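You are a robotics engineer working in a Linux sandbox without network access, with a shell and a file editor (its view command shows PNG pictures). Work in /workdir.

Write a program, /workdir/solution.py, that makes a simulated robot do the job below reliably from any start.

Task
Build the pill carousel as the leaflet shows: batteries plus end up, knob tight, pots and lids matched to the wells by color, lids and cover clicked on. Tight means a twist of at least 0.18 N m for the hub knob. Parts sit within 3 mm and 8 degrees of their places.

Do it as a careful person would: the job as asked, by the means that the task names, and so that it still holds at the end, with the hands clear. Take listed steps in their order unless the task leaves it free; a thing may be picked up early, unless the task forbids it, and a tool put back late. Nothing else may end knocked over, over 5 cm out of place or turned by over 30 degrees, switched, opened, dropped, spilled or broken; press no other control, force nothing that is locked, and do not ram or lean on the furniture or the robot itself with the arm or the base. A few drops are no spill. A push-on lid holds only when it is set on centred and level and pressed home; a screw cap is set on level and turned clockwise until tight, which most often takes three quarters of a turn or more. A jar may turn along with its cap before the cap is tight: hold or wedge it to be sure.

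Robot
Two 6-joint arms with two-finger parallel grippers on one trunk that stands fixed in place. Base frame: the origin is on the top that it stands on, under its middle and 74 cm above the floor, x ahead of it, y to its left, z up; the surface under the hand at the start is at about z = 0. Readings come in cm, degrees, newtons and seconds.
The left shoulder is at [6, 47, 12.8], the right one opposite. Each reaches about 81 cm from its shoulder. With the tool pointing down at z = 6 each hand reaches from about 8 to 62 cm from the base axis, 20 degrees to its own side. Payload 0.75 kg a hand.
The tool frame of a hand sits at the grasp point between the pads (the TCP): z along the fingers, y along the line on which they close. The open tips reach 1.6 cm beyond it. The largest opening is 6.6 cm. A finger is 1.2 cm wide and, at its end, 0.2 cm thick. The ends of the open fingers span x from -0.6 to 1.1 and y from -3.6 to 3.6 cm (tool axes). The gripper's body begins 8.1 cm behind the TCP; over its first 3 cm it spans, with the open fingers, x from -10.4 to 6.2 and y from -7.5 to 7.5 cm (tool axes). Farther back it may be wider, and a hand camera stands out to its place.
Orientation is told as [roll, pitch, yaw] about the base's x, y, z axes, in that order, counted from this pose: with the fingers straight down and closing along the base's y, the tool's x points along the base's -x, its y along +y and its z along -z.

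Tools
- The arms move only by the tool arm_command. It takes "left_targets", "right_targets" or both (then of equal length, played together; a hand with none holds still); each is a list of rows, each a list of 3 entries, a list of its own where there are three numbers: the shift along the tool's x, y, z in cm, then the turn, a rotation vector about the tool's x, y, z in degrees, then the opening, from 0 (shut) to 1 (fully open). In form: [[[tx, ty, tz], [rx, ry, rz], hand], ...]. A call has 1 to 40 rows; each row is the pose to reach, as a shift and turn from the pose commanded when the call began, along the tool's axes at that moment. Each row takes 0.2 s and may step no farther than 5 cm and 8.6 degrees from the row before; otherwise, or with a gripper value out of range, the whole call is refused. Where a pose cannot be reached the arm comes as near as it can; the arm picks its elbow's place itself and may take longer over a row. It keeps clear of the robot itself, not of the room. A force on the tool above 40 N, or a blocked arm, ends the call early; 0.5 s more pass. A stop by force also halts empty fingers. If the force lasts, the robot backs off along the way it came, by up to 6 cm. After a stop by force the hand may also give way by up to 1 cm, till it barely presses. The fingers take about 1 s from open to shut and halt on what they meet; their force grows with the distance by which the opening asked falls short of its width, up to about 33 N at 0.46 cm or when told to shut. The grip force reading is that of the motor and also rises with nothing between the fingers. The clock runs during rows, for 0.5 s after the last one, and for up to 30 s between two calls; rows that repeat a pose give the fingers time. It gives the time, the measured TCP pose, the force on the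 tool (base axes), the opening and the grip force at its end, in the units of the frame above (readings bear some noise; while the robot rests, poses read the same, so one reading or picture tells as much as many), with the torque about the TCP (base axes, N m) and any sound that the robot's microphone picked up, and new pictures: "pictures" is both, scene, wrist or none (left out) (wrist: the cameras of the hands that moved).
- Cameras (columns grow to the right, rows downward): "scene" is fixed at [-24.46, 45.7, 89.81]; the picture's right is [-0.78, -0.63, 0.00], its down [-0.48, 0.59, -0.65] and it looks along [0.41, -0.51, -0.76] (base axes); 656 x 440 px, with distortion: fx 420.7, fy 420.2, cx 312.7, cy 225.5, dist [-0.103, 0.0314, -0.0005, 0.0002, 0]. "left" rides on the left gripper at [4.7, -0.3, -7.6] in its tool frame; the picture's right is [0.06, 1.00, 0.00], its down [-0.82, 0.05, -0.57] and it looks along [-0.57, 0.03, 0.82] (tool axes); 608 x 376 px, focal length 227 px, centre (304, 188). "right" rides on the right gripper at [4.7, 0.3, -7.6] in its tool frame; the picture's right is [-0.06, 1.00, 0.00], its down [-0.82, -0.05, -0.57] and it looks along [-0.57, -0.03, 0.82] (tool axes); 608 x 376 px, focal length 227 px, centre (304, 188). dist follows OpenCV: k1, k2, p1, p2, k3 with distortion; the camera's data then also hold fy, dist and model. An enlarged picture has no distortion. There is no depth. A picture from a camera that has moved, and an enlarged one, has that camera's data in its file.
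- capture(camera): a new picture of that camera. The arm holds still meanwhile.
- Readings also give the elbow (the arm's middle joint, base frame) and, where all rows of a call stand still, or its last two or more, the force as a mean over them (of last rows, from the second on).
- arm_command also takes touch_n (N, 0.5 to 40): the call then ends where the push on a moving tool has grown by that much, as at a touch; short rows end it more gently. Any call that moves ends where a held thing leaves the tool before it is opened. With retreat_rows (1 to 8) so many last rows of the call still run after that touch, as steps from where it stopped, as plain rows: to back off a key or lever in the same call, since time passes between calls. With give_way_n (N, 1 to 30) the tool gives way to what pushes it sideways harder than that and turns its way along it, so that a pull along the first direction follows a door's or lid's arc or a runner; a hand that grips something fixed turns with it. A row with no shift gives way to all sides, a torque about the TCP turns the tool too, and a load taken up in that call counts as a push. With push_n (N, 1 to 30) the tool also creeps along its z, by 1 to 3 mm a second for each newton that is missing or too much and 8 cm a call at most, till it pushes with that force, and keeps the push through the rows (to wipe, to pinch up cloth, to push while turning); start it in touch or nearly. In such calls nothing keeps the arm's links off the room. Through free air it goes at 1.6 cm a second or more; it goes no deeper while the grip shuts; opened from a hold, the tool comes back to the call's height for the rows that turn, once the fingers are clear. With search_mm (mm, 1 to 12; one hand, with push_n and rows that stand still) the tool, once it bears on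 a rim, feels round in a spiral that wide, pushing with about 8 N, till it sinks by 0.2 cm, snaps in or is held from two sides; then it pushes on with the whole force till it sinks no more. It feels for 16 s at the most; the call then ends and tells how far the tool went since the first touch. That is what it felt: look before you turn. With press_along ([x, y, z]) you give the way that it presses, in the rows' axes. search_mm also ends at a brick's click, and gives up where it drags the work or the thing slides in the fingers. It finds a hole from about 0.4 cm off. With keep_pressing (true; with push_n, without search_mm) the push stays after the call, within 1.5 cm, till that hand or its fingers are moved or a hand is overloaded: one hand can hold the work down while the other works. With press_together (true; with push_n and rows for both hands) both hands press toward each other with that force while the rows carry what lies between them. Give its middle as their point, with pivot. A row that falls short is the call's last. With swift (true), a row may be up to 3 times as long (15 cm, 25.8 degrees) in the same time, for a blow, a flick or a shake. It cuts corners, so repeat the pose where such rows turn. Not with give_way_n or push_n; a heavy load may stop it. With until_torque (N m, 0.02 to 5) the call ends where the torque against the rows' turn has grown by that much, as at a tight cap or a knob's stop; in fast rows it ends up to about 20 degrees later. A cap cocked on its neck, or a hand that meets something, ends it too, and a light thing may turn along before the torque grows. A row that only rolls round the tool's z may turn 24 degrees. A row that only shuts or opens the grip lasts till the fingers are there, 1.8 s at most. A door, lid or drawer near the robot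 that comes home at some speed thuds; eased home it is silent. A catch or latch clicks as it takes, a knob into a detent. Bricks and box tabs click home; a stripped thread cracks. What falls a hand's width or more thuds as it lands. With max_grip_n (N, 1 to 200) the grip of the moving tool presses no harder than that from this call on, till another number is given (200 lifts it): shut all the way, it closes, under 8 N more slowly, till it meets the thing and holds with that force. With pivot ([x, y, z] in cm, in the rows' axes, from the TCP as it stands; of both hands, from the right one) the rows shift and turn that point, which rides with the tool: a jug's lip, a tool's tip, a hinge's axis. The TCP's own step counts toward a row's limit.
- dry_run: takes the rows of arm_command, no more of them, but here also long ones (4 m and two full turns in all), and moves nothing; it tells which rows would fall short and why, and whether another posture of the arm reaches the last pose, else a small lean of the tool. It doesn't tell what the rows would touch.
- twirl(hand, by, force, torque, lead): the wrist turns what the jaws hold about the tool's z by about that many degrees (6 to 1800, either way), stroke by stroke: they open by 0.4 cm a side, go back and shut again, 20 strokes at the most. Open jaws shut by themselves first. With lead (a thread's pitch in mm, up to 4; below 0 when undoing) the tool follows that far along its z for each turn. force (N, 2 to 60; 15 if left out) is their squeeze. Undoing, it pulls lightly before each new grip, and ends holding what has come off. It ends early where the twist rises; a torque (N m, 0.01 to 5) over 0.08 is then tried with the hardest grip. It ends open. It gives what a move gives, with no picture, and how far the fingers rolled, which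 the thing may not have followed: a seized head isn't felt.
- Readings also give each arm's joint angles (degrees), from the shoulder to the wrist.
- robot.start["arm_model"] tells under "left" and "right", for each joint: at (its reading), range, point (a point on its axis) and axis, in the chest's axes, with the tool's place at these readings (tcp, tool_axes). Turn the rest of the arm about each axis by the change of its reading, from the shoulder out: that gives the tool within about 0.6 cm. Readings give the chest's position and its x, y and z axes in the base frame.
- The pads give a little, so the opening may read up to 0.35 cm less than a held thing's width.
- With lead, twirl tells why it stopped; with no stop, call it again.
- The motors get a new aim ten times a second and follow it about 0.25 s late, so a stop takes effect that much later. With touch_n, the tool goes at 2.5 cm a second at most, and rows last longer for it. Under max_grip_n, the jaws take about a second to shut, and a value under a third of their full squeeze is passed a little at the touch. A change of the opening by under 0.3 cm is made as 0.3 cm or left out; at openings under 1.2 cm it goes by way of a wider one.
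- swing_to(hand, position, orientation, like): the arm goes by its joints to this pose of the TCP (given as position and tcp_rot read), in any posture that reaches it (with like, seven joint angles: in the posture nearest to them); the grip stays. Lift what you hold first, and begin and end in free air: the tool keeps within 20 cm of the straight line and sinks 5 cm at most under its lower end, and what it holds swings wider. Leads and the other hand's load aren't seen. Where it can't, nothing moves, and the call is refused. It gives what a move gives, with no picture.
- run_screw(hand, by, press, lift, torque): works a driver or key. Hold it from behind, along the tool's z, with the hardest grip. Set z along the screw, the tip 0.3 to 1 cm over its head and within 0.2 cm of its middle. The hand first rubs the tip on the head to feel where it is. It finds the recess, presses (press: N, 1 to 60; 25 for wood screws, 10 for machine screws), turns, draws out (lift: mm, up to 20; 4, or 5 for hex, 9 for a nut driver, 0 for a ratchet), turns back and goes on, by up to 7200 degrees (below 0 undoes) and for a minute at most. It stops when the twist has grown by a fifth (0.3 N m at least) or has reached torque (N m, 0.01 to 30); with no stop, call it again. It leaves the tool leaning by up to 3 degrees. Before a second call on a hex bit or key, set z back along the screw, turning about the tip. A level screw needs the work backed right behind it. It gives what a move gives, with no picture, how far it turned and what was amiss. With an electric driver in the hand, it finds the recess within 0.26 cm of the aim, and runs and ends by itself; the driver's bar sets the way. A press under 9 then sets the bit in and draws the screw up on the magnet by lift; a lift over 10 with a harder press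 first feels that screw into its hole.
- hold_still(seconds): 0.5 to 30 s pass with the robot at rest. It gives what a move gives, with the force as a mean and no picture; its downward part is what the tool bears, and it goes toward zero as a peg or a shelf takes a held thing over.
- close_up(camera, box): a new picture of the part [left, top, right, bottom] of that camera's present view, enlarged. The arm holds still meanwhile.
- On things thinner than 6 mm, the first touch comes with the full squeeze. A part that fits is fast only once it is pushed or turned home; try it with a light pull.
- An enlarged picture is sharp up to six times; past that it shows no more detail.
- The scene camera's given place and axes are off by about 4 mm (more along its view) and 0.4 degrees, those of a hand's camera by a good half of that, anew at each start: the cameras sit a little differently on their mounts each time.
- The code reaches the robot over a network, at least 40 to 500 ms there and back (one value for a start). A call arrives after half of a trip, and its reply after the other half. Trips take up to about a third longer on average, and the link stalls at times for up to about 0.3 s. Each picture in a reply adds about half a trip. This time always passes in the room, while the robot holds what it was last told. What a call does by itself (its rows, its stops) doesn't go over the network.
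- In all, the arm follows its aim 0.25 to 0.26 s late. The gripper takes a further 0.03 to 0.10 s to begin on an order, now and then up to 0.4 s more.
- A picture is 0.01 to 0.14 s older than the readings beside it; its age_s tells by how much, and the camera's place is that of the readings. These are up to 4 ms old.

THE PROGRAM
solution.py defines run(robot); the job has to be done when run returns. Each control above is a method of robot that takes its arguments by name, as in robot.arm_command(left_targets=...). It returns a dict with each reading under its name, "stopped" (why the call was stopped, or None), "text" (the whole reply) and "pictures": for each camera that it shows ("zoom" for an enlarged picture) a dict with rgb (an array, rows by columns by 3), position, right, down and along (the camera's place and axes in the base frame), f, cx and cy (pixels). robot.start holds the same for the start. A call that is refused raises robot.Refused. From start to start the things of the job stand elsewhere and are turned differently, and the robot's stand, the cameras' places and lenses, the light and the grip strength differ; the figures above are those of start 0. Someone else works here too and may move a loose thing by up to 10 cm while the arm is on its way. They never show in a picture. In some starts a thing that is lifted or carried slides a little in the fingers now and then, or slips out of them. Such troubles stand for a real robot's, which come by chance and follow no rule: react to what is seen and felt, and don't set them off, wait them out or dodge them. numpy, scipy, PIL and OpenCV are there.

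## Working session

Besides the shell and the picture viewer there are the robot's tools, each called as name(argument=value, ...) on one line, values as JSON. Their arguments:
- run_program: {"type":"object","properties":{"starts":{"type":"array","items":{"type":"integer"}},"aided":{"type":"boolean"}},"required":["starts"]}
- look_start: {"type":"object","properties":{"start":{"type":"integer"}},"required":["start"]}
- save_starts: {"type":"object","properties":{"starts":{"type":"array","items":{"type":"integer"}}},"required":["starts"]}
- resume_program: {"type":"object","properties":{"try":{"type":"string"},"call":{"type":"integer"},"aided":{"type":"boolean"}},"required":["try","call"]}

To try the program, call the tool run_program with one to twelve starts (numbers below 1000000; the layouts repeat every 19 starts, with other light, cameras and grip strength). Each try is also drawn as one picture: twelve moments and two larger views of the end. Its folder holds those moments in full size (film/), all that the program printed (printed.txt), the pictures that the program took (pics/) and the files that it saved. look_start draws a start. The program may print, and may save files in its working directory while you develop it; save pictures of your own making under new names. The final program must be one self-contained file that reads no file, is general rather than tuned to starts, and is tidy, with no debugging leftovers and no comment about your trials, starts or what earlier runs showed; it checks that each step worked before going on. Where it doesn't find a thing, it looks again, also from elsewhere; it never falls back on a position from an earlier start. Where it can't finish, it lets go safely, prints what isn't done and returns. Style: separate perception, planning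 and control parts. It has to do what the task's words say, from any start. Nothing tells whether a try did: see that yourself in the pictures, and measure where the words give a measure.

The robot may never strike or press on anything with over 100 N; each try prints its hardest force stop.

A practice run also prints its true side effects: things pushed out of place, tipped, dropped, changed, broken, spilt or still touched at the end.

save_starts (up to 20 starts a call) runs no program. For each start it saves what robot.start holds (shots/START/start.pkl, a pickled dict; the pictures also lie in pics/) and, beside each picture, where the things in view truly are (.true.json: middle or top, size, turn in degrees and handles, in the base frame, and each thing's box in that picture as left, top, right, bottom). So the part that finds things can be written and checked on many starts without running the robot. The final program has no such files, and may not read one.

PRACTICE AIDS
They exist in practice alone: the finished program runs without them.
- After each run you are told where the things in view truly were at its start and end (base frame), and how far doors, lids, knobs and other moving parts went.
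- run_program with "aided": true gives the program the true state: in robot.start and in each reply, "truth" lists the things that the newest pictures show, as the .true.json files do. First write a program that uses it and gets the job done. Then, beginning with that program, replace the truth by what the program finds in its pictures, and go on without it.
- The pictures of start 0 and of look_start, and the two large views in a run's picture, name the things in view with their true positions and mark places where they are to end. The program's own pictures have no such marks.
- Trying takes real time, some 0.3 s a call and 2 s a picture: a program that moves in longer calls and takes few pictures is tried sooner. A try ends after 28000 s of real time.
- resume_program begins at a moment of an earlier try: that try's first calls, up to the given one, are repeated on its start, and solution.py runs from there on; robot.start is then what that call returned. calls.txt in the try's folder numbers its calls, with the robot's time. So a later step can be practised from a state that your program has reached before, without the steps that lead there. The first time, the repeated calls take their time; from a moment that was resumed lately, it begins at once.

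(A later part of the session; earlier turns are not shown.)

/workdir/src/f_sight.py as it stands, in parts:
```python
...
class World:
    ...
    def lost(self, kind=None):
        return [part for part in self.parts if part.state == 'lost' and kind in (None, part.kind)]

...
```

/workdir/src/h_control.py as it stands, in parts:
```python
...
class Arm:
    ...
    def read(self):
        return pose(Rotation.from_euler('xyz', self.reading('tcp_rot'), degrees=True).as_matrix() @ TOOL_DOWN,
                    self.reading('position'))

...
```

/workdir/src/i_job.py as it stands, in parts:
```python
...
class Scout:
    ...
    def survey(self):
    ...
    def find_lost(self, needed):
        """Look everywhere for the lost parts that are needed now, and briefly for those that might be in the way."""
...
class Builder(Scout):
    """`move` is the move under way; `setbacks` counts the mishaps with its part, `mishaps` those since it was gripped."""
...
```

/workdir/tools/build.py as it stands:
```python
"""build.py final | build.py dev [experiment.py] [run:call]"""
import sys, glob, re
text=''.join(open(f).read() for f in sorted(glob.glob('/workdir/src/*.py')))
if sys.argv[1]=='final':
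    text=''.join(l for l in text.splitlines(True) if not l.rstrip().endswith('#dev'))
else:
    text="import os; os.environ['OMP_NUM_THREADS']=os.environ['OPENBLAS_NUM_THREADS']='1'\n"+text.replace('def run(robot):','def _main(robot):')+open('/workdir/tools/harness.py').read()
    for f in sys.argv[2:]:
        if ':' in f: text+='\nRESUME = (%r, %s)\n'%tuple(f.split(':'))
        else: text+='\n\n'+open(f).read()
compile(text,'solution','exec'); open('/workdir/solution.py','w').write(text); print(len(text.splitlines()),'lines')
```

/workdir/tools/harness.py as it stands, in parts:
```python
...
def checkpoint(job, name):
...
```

```bash
cd /workdir && sed -n 300,530p src/i_job.py; cat tools/d6.py tools/dev.py tools/mock.py tools/m1.py tools/ed.py tools/worlds.py
```

```text
            if self.load.kind is KNOB or self.load_pose[2, 3] < level - 0.55 * depth:
                return True
        return False

    def touch(self, arm, spot):
        """Shut the fingers and set their tips on a spot of a level top; returns the point of the tool that touches."""
        tip, axes = lowest_tip(arm.tool), arm.tool[:3, :3]
        arm.set_fingers(0)
        arm.slide(pose(axes, spot - axes @ tip + 1.6 * UP), pose(axes, spot - axes @ tip + 0.7 * UP))
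        arm.line_up(tip, spot, 0.15, 3)
        arm.dip(tip, spot[2] - 0.15)
        return tip

    def click(self, part):
        """Press ever harder on the middle of a part that has been set on, until it is heard to snap."""
        arm = self.arm
        tip = self.touch(arm, carry(self.world.pose_of(part), [0, 0, part.kind.height + 0.25]))
        for force in CLICK_FORCES:
            if not self.link.heard_click():
                arm.press(tip, force)
        arm.relax()
        arm.slide(within_reach(arm.hand, shifted(arm.tool, 3 * UP)))
        if not self.link.heard_click():
            raise Mishap(f'the {part} does not click on')

    def tighten(self, seat):
        """Screw the knob down stroke by stroke with a light grip, then nip it up with a firm one."""
        arm, side, level = self.arm, SIDES[self.move.hand], self.load_pose[2, 3]
        arm.press(self.foot, 2)
        for _ in range(12):
            begin = arm.joints[5]
            try:
                arm.roll(side * begin + 150, 18, until_torque=0.1, max_grip_n=20)
                note('   stroke', 'z', self.load_pose[:3, 3], arm.reading('ft_torque'), arm.gap)  #dev
            except Mishap:
                if self.nip_up():
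                    return
            level = max(level - THREAD_PITCH * abs(arm.joints[5] - begin) / 360, self.world.seat_pose(seat)[2, 3])
            arm.relax()
            arm.set_fingers(KNOB.width + 1.2)
            arm.roll(side * arm.joints[5] - 155, 23.5)
            arm.slide(pose(pointing(tool_yaw(arm.tool)), [*self.world.seat_pose(seat)[:2, 3], level + self.foot[2]]))
            arm.set_fingers(0, max_grip_n=20)
            if not self.fits_fingers(KNOB):
                raise Mishap('the knob has come off its pin')
        raise Trouble('the knob does not get tight')

    def nip_up(self):
        """Turn on by degrees; tells whether the twist, with the wrist's own friction in it, has got high enough."""
        arm, peak = self.arm, 0.0
        arm.roll(1.0, 1.0, max_grip_n=200)
        for _ in range(9):
            arm.roll(1.0, 1.0)
            peak = max(peak, arm.reading('ft_torque')[2])
            note('   nip', arm.reading('ft_torque'), arm.joints[5] - joints_for(arm.hand, arm.aim)[5], arm.gap, self.link.sounds)  #dev
            if peak > TWIST_WANTED:
                break
        return peak > TWIST_ENOUGH

    def insert(self, seat):
        part, world, arm = self.load, self.world, self.arm
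        self.approach(seat)
        self.link.sounds = ''
        self.enter(seat)
        goal = world.seat_pose(seat)
        if part.kind is KNOB:
            checkpoint(self, 'knob down')  #dev
            self.tighten(seat)
        elif part.kind is not LID:
            arm.slide(self.tool_for(goal, 0.15 if part.kind is COVER else -0.2), pace=0.45)
            if self.load_pose[2, 3] > goal[2, 3] + (0.9 if part.kind is COVER else 0.5):
                raise Mishap(f'the {part} does not go home')
        note('   HOME', part, self.load_pose[:3, 3] - goal[:3, 3])  #dev
        self.let_go(goal, seat.carrier)
        self.confirm(part, seat)
        if part.kind in (COVER, LID) and not self.link.heard_click():
            self.click(part)
        part.state = 'fitted'

    def confirm(self, part, seat):
        """See that a part sits in its seat; a knob that is tight can't be anywhere else."""
        world, hand = self.world, self.move.hand
        for swing in (0, 40, -80):
            if swing:
                self.go(hand, spun(shifted(self.arm.tool, 1.5 * UP), swing))
            view = self.look(hand, ball(part.kind, world.seat_pose(seat), 3))
            world.belief.unsettle(seat.marks[-1], 0.1)
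            for mark in seat.marks:
                self.eyes.observe(view, mark, 0.6)
            frame = self.eyes.measure_seated(view, part)
            note('   FITTED', part, None if frame is None else (inverse(world.seat_pose(seat)) @ frame)[:3, 3], None if frame is None else yaw_of(inverse(world.seat_pose(seat)) @ frame))  #dev
            if part.kind is KNOB or (frame is not None and is_home(part.kind, inverse(world.seat_pose(seat)) @ frame)):
                return
        if frame is None:
            part.state = 'lost'
        else:
            world.belief.place(part, frame, 0.3)
        raise Mishap(f'the {part} does not sit in its place')

    # ---------------------------------------------------------------- the whole

    def back_off(self):
        """After a mishap, see whether the part is still held, and rise a little."""
        arm = self.arm
        if self.world.hold:
            arm.set_fingers(0, max_grip_n=200)
            if not self.fits_fingers(self.load.kind):
                self.world.belief.place(self.load, standing(*self.load_pose[:2, 3]))
                self.load.state, self.world.hold = 'lost', None
        if arm.opening == 0 and not self.world.hold:
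            arm.set_fingers(max(arm.gap + 1.2, 3.0))
        arm.slide(within_reach(arm.hand, shifted(arm.tool, 3 * UP)))

    def advance(self, part, seat):
        """Make the next move that brings a part toward its seat."""
        world = self.world
        self.find_lost([part, *seat.carrier.stack])
        if part.state == 'held':
            self.move = self.planner.onward(self.move.hand, part, world.held_pose(), world.seat_pose(seat), self.mishaps > 2)
        else:
            self.move = self.planner.move(part, world.seat_pose(seat))
        if self.move.cost == math.inf:
            raise Trouble(f'no hand gets the {part} to its place')
        note('MOVE', part, self.move.hand, 'cost', self.move.cost, 'lean', 180 - tilt_of(self.move.leave.tool), 'twist', self.move.take.tool is not None and twist_of(self.move.hand, self.move.take.tool), twist_of(self.move.hand, self.move.leave.tool), 'play', self.move.take.play, self.move.leave.play, 'stop', None if self.move.stop is None else self.move.stop[:2, 3])  #dev
        if part.state != 'held':
            if part.kind in LARGE and self.move.stop is None:
                self.preview(seat)
            self.pick(part)
        if self.move.stop is None:
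            self.insert(seat)
        else:
            self.set_down()

    def install(self, part, seat):
        upset, self.setbacks = False, 0
        for _ in range(14):
            try:
                if upset and self.move:
                    self.back_off()
                upset = False
                self.advance(part, seat)
            except Mishap as mishap:
                note('MISHAP', mishap, self.link.sounds)  #dev
                upset, self.setbacks, self.mishaps = True, self.setbacks + 1, self.mishaps + 1
            if part.state == 'fitted':
                return
        raise Trouble(f'the {part} could not be fitted')

    def inspect(self):
        """Look the carousel over; returns those of its outer parts that don't show in their places."""
        world = self.world
        unseen = [world.base, world.cover, world.wheel, world.knob, *world.lids.values()]
        world.belief.loosen(world.base, [0.3, 0.3, 2])
        world.belief.loosen(world.wheel, [0.05, 0.05, 4])
        for hand, tool in itertools.islice(self.planner.viewpoints(world.pose_of(world.wheel)[:2, 3]), 3):
            view = self.view_from(hand, shifted(tool, 5 * UP))
            unseen = [part for part in unseen if not self.eyes.observe(view, part, 1.0, yaws=(-6, 0, 6) if part.kind is WHEEL else (0,))]
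            note('INSPECT', [str(part) for part in unseen], world.belief.state(world.wheel))  #dev
            if not unseen:
                break
        return unseen

    def true_up(self):
        """The wheel spins freely, so the work may have turned it: draw it back with the fingertips on a lid."""
        world = self.world
        for _ in range(4):
            unseen = self.inspect()
            stray = yaw_of(inverse(world.pose_of(world.base)) @ world.pose_of(world.wheel))
            if abs(stray) < 3:
                break
            hand, tool, lid = self.planner.handle(world.lids.values())
            arm, top = self.arms[hand], carry(world.pose_of(lid), [0, 0, LID.height])
            self.go(hand, shifted(tool, 3 * UP))
            self.touch(arm, top - 0.2 * UP)
            hub = world.pose_of(world.wheel)[:3, 3]
            arm.slide(*(shifted(tool, spin(2, -share * stray) @ (top - hub) + hub - top - 0.35 * UP) for share in (0.5, 1)), pace=0.2)
            arm.slide(shifted(arm.tool, 3 * UP))
        if abs(stray) > 6:
            raise Trouble('the wheel does not turn back to its place')
        if unseen:
            raise Trouble(f'the {unseen[0]} does not show in its place')

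    def build(self):
        if self.world.lost(BASE):  #dev
            self.survey()
        for part, seat in self.steps():
            if part.state != 'fitted':
                checkpoint(self, str(part))  #dev
                self.install(part, seat)
        checkpoint(self, 'all in')  #dev
        self.true_up()

    def put_away(self):
        """Leave the held part on the free table, or else on whatever is under it."""
        self.back_off()
        if self.world.hold:
            self.mishaps = math.inf
            self.move = self.planner.onward(self.move.hand, self.load, self.world.held_pose(), None, True)
            if self.move.cost < math.inf:
                self.set_down()
            else:
                self.arm.lower_until_touch()
                self.arm.set_fingers(WIDEST)
                self.load.state, self.world.hold = 'lost', None

    def withdraw(self):
        """Let go of whatever is held and take both hands away."""
        for _ in range(5):
            with contextlib.suppress(Mishap):
                if self.world.hold:
                    self.put_away()
                for hand in sorted(set(SIDES) - self.parked):
                    self.park(hand)
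                return


def run(robot):
    job = Builder(robot)
    restore(job)  #dev
    try:
        job.build()
        print('The carousel is built.')
    except Exception as trouble:
        note(_traceback.format_exc())  #dev
        left = [str(part) for part, _ in job.steps() if part.state != 'fitted']
        print(f'Stopped: {trouble}. Not fitted: {", ".join(left) or "nothing"}.')
    job.withdraw()
"""offline survey exactly as in the job: d6.py RUN"""
from dev import *
use(globals())
from types import SimpleNamespace as NS
for run in sys.argv[1:]:
    G['note']=lambda *w:print(*[f'{x:.2f}' if isinstance(x,float) else x for x in w]) if ('scene' in w or 'found' in w and ('battery' in str(w[1]) or 'leaflet' in str(w[1])) or 'LOST' in w) else None
    V=getviews('/workdir/runs/'+run); job=Builder.__new__(Builder); job.world=World(); job.eyes=Eyes(NS(robot=NS(start={'pictures':{}})),job.world); job.arms={}
    it=iter(V); job.view_from=lambda *a:next(it); job.eyes.aim_at=lambda *a:next(it); t=time.time(); job.survey(); W=job.world
    print(run,'leaflet',W.belief.state(W.leaflet),'scene',W.belief.state('scene'),time.time()-t)
    ims=[draw(job.eyes.correct(v),[(LEAFLET.shape,W.pose_of(W.leaflet))],.7,r=14) for v in V[:20] if v.source!='scene' and share_in_sight(job.eyes.correct(v),LEAFLET.shape,W.pose_of(W.leaflet))>.15]
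    mont(ims[:6],3)
import sys, json, glob, pickle, os, time
import numpy as np, cv2
from PIL import Image
np.set_printoptions(precision=2,suppress=True,linewidth=170)
def loadpic(path):
    path=path.replace('.png','').replace('.json','')
    j=json.load(open(path+'.json')); j['rgb']=np.array(Image.open(path+'.png').convert('RGB')); return j
import types
_m=types.ModuleType('src'); sys.modules['src']=_m; G=_m.__dict__
G['note']=lambda *a:None
def use(ns,letters='abcdefghij'):
    for f in sorted(glob.glob('/workdir/src/*.py')):
        if os.path.basename(f)[0] in letters: exec(compile(open(f).read(),f,'exec'),G)
    ns.update({k:v for k,v in G.items() if not k.startswith('__')})
def draw(view,items,sc=2,others=(),r=12):
    im=cv2.resize(view.rgb,None,fx=sc,fy=sc,interpolation=cv2.INTER_CUBIC)
    cols=[(0,255,0),(255,0,255),(0,255,255),(255,255,0),(255,0,0)]
    for k,(shape,frame) in enumerate(items):
        _,px,_=G['visible_edges'](view,shape,frame,others)
        for u,v in px: cv2.circle(im,(int((u*sc-.5)*16),int((v*sc-.5)*16)),r,cols[k%5],-1,cv2.LINE_AA,4)
    return im
def label(im,t,y=14,x=3):
    im=np.ascontiguousarray(im); cv2.putText(im,t,(int(x),int(y)),0,.45,(0,0,0),3); cv2.putText(im,t,(int(x),int(y)),0,.45,(255,255,0),1); return im
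def mont(ims,cols,out='/workdir/view/a.png'):
    h=max(i.shape[0] for i in ims); w=max(i.shape[1] for i in ims); rows=-(-len(ims)//cols)
    M=np.zeros((rows*h,cols*w,3),np.uint8)
    for k,i in enumerate(ims): M[k//cols*h:k//cols*h+i.shape[0],k%cols*w:k%cols*w+i.shape[1]]=i
    Image.fromarray(M).save(out)
def getviews(run):
    """views of a run; v.call is the call number"""
    L=pickle.load(open(run+'/log.pkl','rb')); files=sorted(f for f in glob.glob(run+'/pics/*.png') if not os.path.basename(f).startswith('000')); out=[]; last=L[0][2]
    files=files[len(files)-sum(len(r.get('pictures',())) for _,_,r in L[1:]):]
    for n,(name,k,r) in enumerate(L[1:],1):
        if 'left_position' in r: last=r
        for cam in r.get('pictures',()):
            f=files.pop(0); h=k.get('camera',cam)
            v=G['View'](loadpic(f),h); v.name=f.split('/')[-1][:-4]; v.source=h; v.call=n
            if h!='scene':
                v.gap=last[h+'_finger_gap']; v.blockers=[(G['fingers_shape'](v.gap),v.camera@G['inverse'](G['MOUNTS'][h]))]
            out.append(v)
    return out
def plot(curves,w=420,h=260,title=''):
    im=np.full((h,w,3),255,np.uint8); xs=np.concatenate([np.asarray(c[0],float) for c in curves]); ys=np.concatenate([np.asarray(c[1],float) for c in curves])
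    x0,x1,y0,y1=xs.min(),xs.max()+1e-6,ys.min(),ys.max()+1e-6; cols=[(200,0,0),(0,130,0),(0,0,220),(200,120,0),(150,0,180),(0,150,150)]
    P=lambda x,y:(int(35+(x-x0)/(x1-x0)*(w-45)),int(h-20-(y-y0)/(y1-y0)*(h-40)))
    if y0<0<y1: cv2.line(im,P(x0,0),P(x1,0),(190,190,190))
    for k,c in enumerate(curves):
        pts=[P(x,y) for x,y in zip(c[0],c[1])]
        for p in pts: cv2.circle(im,p,2,cols[k%6],-1)
        if len(c)<3: cv2.polylines(im,[np.array(pts)],False,cols[k%6],1,cv2.LINE_AA)
    for t,p in ((f'{y1:.2f}',(0,22)),(f'{y0:.2f}',(0,h-20)),(f'{x0:.1f}',(30,h-4)),(f'{x1:.1f}',(w-45,h-4)),(title,(100,12))): cv2.putText(im,t,p,0,.4,(0,0,0),1)
    return im
def calibrated(run):
    """views with the cameras and the world of the checkpoint that follows each"""
    V=getviews('/workdir/runs/'+run); cks=sorted((int(f.split('_')[-1][:-4]),f) for f in glob.glob(f'/workdir/runs/{run}/ck_*.pkl'))
    first=open(f'/workdir/runs/{run}/notes.txt').readline(); off=int(first.split()[4]) if first.startswith('[0 p0 0s] CHECKPOINT') else 0
    for v in V:
        f=next((f for n,f in cks if n>=v.call+off),cks[-1][1]); v.world=loadworld(f)
        v.camera=v.world.belief.camera(v.source,v.read_camera)
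        if v.source!='scene': v.tool=v.camera@G['inverse'](v.world.belief.mount(v.source)); v.blockers=[(G['fingers_shape'](v.gap),v.tool)]
    return V
def loadworld(f):
    state=pickle.load(open(f,'rb')); world=G['World']()
    world.belief.mean, world.belief.spread = state['mean'], state['spread']
    world.belief.slots = {k if isinstance(k, str) else world.parts[k]: v for k, v in state['slots'].items()}
    for part, values in zip(world.parts, state['parts']):
        vars(part).update(values); part.carrier = None if values.get('carrier') is None else world.parts[values['carrier']]
    return world
"""kinematic dry run of the job from a checkpoint: mock.py RUN [CALL]"""
from dev import *
import traceback
use(globals())
class Robot:
    class Refused(Exception): pass
    def __init__(s):
        s.start=pickle.load(open('/workdir/shots/0/start.pkl','rb')); s.r={k:v for k,v in s.start.items() if k!='pictures'}; s.r['text']=''; s.r['stopped']=None
        s.aim={h:pose(Rotation.from_euler('xyz',s.r[h+'_tcp_rot'],degrees=True).as_matrix()@TOOL_DOWN,s.r[h+'_position']) for h in SIDES}; s.calls=0; s.time=0; s.strokes=0
    def out(s,h,**k):
        q=joints_for(h,s.aim[h]); T=tool_at(h,q+0.46*gravity_load(h,q))
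        s.r=dict(s.r,text='',stopped=None); s.r[h+'_position']=T[:3,3].tolist(); s.r[h+'_tcp_rot']=Rotation.from_matrix(T[:3,:3]@TOOL_DOWN).as_euler('xyz',degrees=True).tolist(); s.r[h+'_ft_torque']=[0,0,.5]; s.r.update(k); s.calls+=1
        return s.r
    def swing_to(s,hand,position,orientation,like):
        s.aim[hand]=pose(Rotation.from_euler('xyz',orientation,degrees=True).as_matrix()@TOOL_DOWN,position); return s.out(hand)
    def arm_command(s,**k):
        h='left' if 'left_targets' in k else 'right'; rows=k[h+'_targets']; assert 0<len(rows)<=40; last=np.eye(4)
        for t,r,g in rows:
            T=pose(turn(r),t); roll=abs(r[0])+abs(r[1])+np.abs(t).sum()<1e-6
            assert np.linalg.norm(T[:3,3]-last[:3,3])<=5 and angle_apart(T,last)<=(24 if roll else 8.6) and 0<=g<=1; last=T
        s.aim[h]=s.aim[h]@last; s.time+=.2*len(rows)+.5; extra={h+'_finger_gap':g*6.6 if g else (job.world.hold.part.kind.width-.12 if job.world.hold else 0)}
        if 'until_torque' in k:
            s.strokes+=1
            if s.strokes==7: extra['stopped']='torque'
        return s.out(h,**extra)
def main(ck,verbose=False,tweak=None):
    global job
    G['checkpoint']=lambda *a:None; G['_traceback']=traceback
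    G['note']=lambda *w:print(*[f'{x:.1f}' if isinstance(x,float) else x for x in w]) if any(k in str(w[0]) for k in (('MOVE',) if verbose else ())+('MISHAP','tight','Trace','SEARCH','INSPECT')) else None
    robot=Robot(); job=Builder(robot); w=loadworld(ck) if isinstance(ck,str) else ck
    for h in SIDES: w.belief.mean[w.belief.slots[h]]=0
    job.world=job.eyes.world=job.planner.world=w; job.eyes.belief=w.belief
    for a in job.arms.values(): a.belief=w.belief
    if tweak: tweak(w)
    e=job.eyes; e.take=lambda *a,**k:None; e.correct=lambda v:v; e.observe=lambda *a,**k:True; e.missing=lambda *a:[]; e.measure_hold=lambda *a:True
    e.measure_seated=lambda v,p:w.pose_of(p); job.fits_fingers=lambda kind:job.arm.opening==0
    press=Arm.press
    def fake(arm,point,force):
        if force>=17: job.link.sounds+='snap'
    Arm.press=fake; Arm.band=lambda s,j:np.zeros(6)
    moves=[]; adv=job.pick
    def pick(part): moves.append((str(part),job.move.hand[0],round(job.move.cost,1),round(180-tilt_of(job.move.leave.tool)),job.move.stop is not None)); adv(part)
    job.pick=pick
    insp=job.inspect; state=[0]
    def inspect():
        state[0]+=1; w.belief.mean[w.belief.slots[w.wheel][2]]=5 if state[0]==1 else 0
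        return insp()
    job.inspect=inspect
    t=time.process_time()
    try: job.build()
    except Exception: traceback.print_exc()
    job.withdraw()
    print('calls',robot.calls,'time',round(robot.time),'cpu',round(time.process_time()-t),'moves',len(moves),'leans',[(m[0],m[3]) for m in moves if m[3]>12],'max cost',max(m[2] for m in moves),'left',[str(p) for p,_ in job.steps() if p.state!='fitted'])
if __name__=='__main__':
    run=sys.argv[1]; cks=sorted(glob.glob(f'/workdir/runs/{run}/ck_*.pkl'),key=lambda f:int(f.split('_')[-1][:-4]))
    main(cks[min(1,len(cks)-1)],len(sys.argv)>2)
from mock import *
route=Planner.route
def r2(s,hand,start,goal,gap,load=None):
    path=route(s,hand,start,goal,gap,load)
    points, needs = hand_points(gap)
    if load is not None: points, needs = np.r_[points, load], np.r_[needs, np.full(len(load), 0.1)]
    obs=s.obstacles(start[:3,3],80)
    sp=np.array([(s.room(carry(t,points),obs)-needs).min() for t in path])
    if sp[2:-2].size and sp[2:-2].min()<1.0:
        k=2+sp[2:-2].argmin(); j=(s.room(carry(path[k],points),obs)-needs).argmin()
        print('  route',start[:3,3],round(180-tilt_of(start)),goal[:3,3],round(180-tilt_of(goal)),'spare',sp[::2],'pt',points[j],'at',carry(path[k],points[j]))
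    return path
Planner.route=r2
main(f'/workdir/view/world_{sys.argv[1]}.pkl',True)
def sub(f,a,b):
    f='/workdir/src/'+f; s=open(f).read(); assert s.count(a)==1,(f,s.count(a),a); open(f,'w').write(s.replace(a,b))
def span(f,a,b,new):
    """replace from a up to (not including) b"""
    f='/workdir/src/'+f; s=open(f).read(); assert s.count(a)==1,(f,s.count(a),a); i=s.index(a); j=s.index(b,i+len(a)) if b else len(s); open(f,'w').write(s[:i]+new+s[j:])
"""offline survey of recorded scans -> view/world_L.pkl (checkpoint format), then mock run"""
from mock import *
from types import SimpleNamespace as NS
for run in sys.argv[1:]:
    L=int(run.split('start')[1])%19; f=f'/workdir/view/world_{L}.pkl'
    if not os.path.exists(f):
        G['note']=lambda *a:None
        V=getviews('/workdir/runs/'+run); W=World(); E=Eyes(NS(robot=NS(start={'pictures':{}})),W); wr=[v for v in V if v.source!='scene']
        E.find(LEAFLET,[v for v in V if v.source=='scene']); E.find(BASE,wr[5:7]+wr[13:15]+wr[:5]+wr[7:13]); 
        if W.lost(BASE): continue
        E.calibrate(W.base,wr); E.find(WHEEL,wr)
        if W.lost(WHEEL): continue
        E.calibrate(W.wheel,wr)
        for k in (POT,LID): E.find(k,wr[::-1])
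        for k in (COVER,BATTERY,KNOB,BUSHING): E.find(k,wr)
        if W.lost(BATTERY): E.find(BATTERY,wr,BATTERY.lying)
        print(run,'lost',[str(p) for p in W.lost()])
        for p in W.lost():
            if p.kind is LEAFLET: continue
            W.belief.place(p,standing(30,0)); W.belief.place(p,Planner(W).free_spots(p,'right' if p.colour else 'left')[-1]); p.state='loose'
        index=lambda p:None if p is None else W.parts.index(p)
        pickle.dump(dict(mean=W.belief.mean,spread=W.belief.spread,slots={k if isinstance(k,str) else index(k):v for k,v in W.belief.slots.items()},parts=[{k:index(v) if k=='carrier' else v for k,v in vars(p).items() if k!='kind'} for p in W.parts]),open(f,'wb'))
    print('LAYOUT',L,flush=True)
    try: main(f)
    except Exception: traceback.print_exc()
    sys.stdout.flush()
```

```bash
cd /workdir; cd tools && python - <<'E'
s=open('d6.py').read()
s=s.replace("""if ('scene' in w or 'found' in w and ('battery' in str(w[1]) or 'leaflet' in str(w[1])) or 'LOST' in w) else None""","""if (any(isinstance(x,str) and x in('scene','LOST') for x in w) or w[0]=='found' and ('battery' in str(w[1]) or 'leaflet' in str(w[1]))) else None""")
open('d6.py','w').write(s)
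E
time python d6.py 017_start35 2>&1 | cut -c1-230
```

```text
   cand leaflet scene merit 0.93 0.93 196 [47.46 12.52  0.9 ] -0.42 [350.     0.11   0.44] True
   cand leaflet scene merit 0.55 0.55 186 [47.58  2.09  0.57] 0.98 [3.33 0.15 0.48] True
found leaflet [47.71 12.22 -0.46] sup 0.93 [350.     0.11   0.44]
   observe base scene sup 0.38 272 miss [-1.24  0.25 -0.35] [0.37 0.54 2.16] sur inf now [ 29.47  15.12 -90.24] tint [270.     0.06   0.33]
   observe base scene sup 0.39 270 miss [-1.26  0.29 -0.31] [ 0.5   0.62 -0.92] sur inf now [ 29.47  15.12 -90.24] tint [253.85   0.08   0.32]
found battery [ 8.   19.68 -0.05] sup 0.65 [24.66  0.28  0.51]
found battery [11.4  32.45 -0.42] sup 0.57 [196.     0.25   0.47]
LOST []
017_start35 leaflet [47.71 12.22 -0.46] scene [ 0.11  0.03  0.    0.   -0.   -0.21] 61.668999671936035
real	1m14.191s
user	1m2.906s
sys	0m1.655s
```

View /workdir/view/a.png

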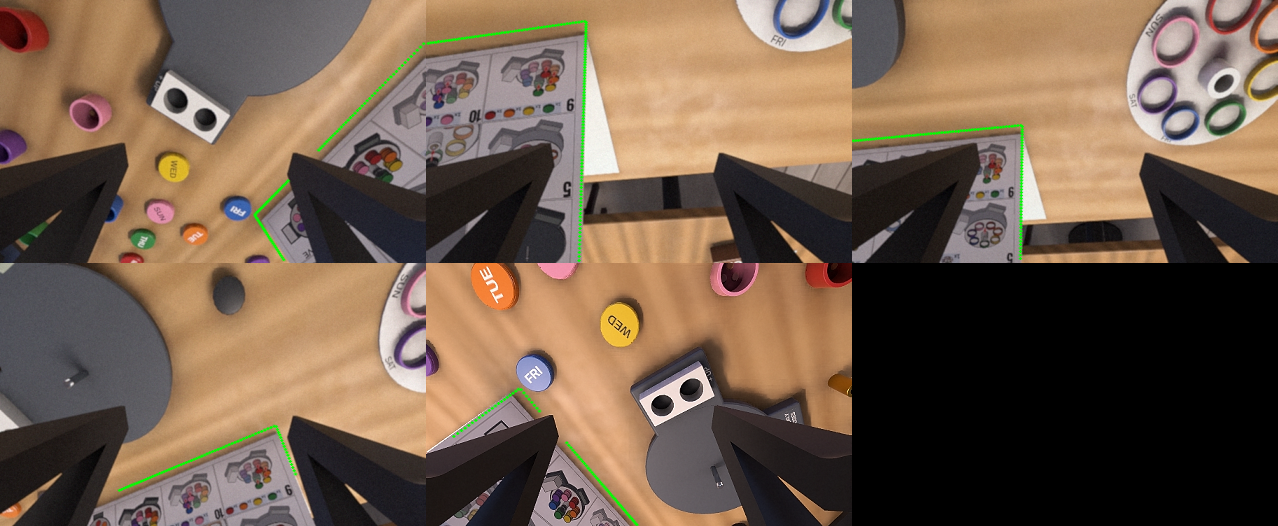

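```bash
cd /workdir && ls runs/017_start35 runs/017_start35/film | head -60; ls shots | head -30; cat shots/16/pics/*scene.true.json | head -c 1500
```

```text
runs/017_start35:
calls.txt
ck_126.pkl
ck_143.pkl
ck_167.pkl
ck_181.pkl
ck_232.pkl
ck_268.pkl
ck_297.pkl
ck_328.pkl
ck_345.pkl
ck_361.pkl
ck_391.pkl
ck_420.pkl
ck_44.pkl
ck_460.pkl
ck_495.pkl
ck_532.pkl
ck_571.pkl
ck_608.pkl
ck_61.pkl
ck_646.pkl
ck_694.pkl
ck_99.pkl
film
film.png
log.pkl
notes.txt
pics
printed.txt
solution.py

runs/017_start35/film:
00_0s.png
01_39s.png
02_122s.png
03_179s.png
04_286s.png
05_399s.png
06_620s.png
07_858s.png
08_1066s.png
09_1247s.png
10_1547s.png
11_1755s.png
0
1
10
11
12
13
14
15
16
17
18
2
3
4
5
6
7
8
9
{"time_s": 0.0, "things": [{"name": "carousel base", "centre": [27.7, 12.0, 3.5], "size": [27.0, 23.8, 7.0], "yaw": -90.0, "tilt": 0, "foot_top_z": [0.0, 7.0], "box": [224, 171, 343, 240]}, {"name": "battery", "centre": [7.8, 19.6, 2.5], "size": [2.6, 2.6, 5.0], "yaw": 159.0, "tilt": 0, "foot_top_z": [0.0, 5.0], "box": [191, 227, 206, 250]}, {"name": "battery", "centre": [11.3, 33.6, 1.3], "size": [2.6, 2.6, 5.0], "yaw": 3.0, "tilt": 90, "foot_top_z": [-0.5, 3.1], "box": [155, 203, 178, 220]}, {"name": "pill pot", "centre": [10.2, -1.9, 1.7], "size": [3.8, 3.8, 3.4], "yaw": 41.0, "tilt": 0, "foot_top_z": [0.0, 3.4], "box": [275, 262, 295, 286]}, {"name": "pill pot", "centre": [4.7, -29.8, 1.7], "size": [3.8, 3.8, 3.4], "yaw": -31.0, "tilt": 0, "foot_top_z": [0.0, 3.4], "box": [383, 342, 407, 371]}, {"name": "pill pot", "centre": [24.5, -30.0, 1.7], "size": [3.8, 3.8, 3.4], "yaw": -73.0, "tilt": 0, "foot_top_z": [0.0, 3.4], "box": [430, 274, 452, 299]}, {"name": "pill pot", "centre": [16.6, -32.8, 1.7], "size": [3.8, 3.8, 3.4], "yaw": 131.0, "tilt": 0, "foot_top_z": [0.0, 3.4], "box":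 [427, 306, 450, 333]}, {"name": "pill pot", "centre": [25.7, -19.8, 1.7], "size": [3.8, 3.8, 3.4], "yaw": -112.0, "tilt": 0, "foot_top_z": [0.0, 3.4], "box": [388, 251, 408, 276]}, {"name": "pill pot", "centre": [10.1, -17.5, 1.7], "size": [3.8, 3.8, 3.4], "yaw": 144.0, "tilt": 0, "foot_top_z": [0.0, 3.4], "box": [340, 294, 361, 320]}, {"name": "pill pot", "centre": [19.0, -6.3, 1.7], "size": [3.
```

```bash
cd /workdir/tools && (python d6.py 017_start30 2>&1 | cut -c1-200 > /tmp/d6.txt &) ; timeout 500 python mock.py 015_start6 2>&1 | tail -20; sleep 5; cat /tmp/d6.txt
```

```text
INSPECT [] [-0. -0.  5.]
INSPECT [] [-0. -0.  0.]
calls 390 time 819 cpu 62 moves 27 leans [('cover', 20), ('red pot', 20), ('blue pot', 28), ('blue lid', 20)] max cost 6.9 left []
   cand leaflet scene merit 0.94 0.94 192 [52.78  8.61  0.44] -0.09 [270.     0.05   0.44] True
   cand leaflet scene merit 0.94 0.94 192 [52.71  8.68  0.53] -0.03 [324.     0.04   0.44] True
   cand leaflet scene merit 0.94 0.94 192 [52.65  8.77  0.63] 0.03 [351.43   0.06   0.45] True
found leaflet [52.91  8.48 -0.09] sup 0.94 [351.43   0.06   0.45]
   observe base scene sup 0.40 269 miss [-0.99  0.98 -0.81] [0.78 0.26 0.1 ] sur inf now [ 32.64  11.19 -79.2 ] tint [227.14   0.08   0.34]
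   observe base scene sup 0.47 268 miss [-0.83  0.73 -1.19] [ 0.62 -0.05  0.14] sur 1.93 now [ 32.6   11.19 -79.23] tint [232.5    0.1    0.33]
   observe wheel scene sup 0.78 517 miss [ 0.15 -0.05 -0.17] [-0.3  -0.29 -0.1 ] sur 0.49 now [  49.61   41.02 -176.87] tint [16.15  0.07  0.77]
   observe wheel scene sup 0.79 517 miss [ 0.11 -0.06 -0.18] [-0.33 -0.24 -0.09] sur 0.43 now [  49.61   41.01 -176.88] tint [17.78  0.07  0.77]
found battery [21.52 30.87 -0.  ] sup 0.76 [21.    0.13  0.59]
found battery [24.35 59.22 -0.02] sup 0.66 [11.43  0.15  0.57]
LOST ['purple lid']
017_start30 leaflet [54.43  6.84 -0.16] scene [-0.35 -0.23  0.04  0.3  -0.32  0.04] 72.99816823005676
```

View /workdir/view/a.png

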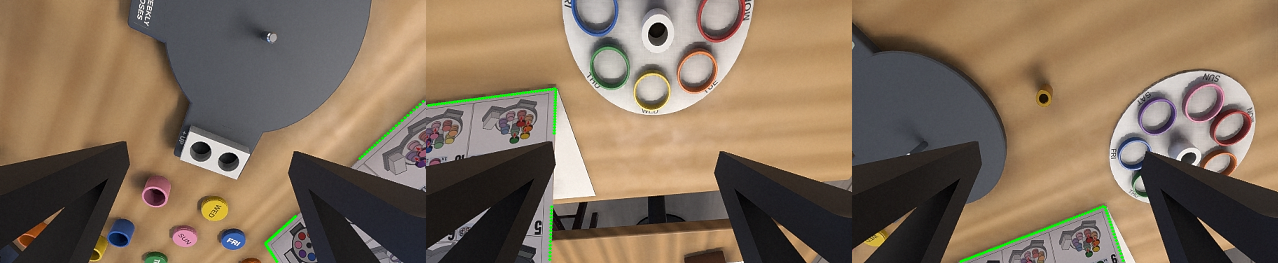

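```bash
cd /workdir && cp -r src bak/src_05 && cat > exp/survey.py <<'E'
def _build(self):
    self.survey()
    checkpoint(self, 'surveyed')
    self.find_lost([])
    checkpoint(self, 'searched')
    print('lost', [str(p) for p in self.world.lost()])
Builder.build = _build
E
python tools/build.py dev exp/survey.py
```

```text
2167 lines
```

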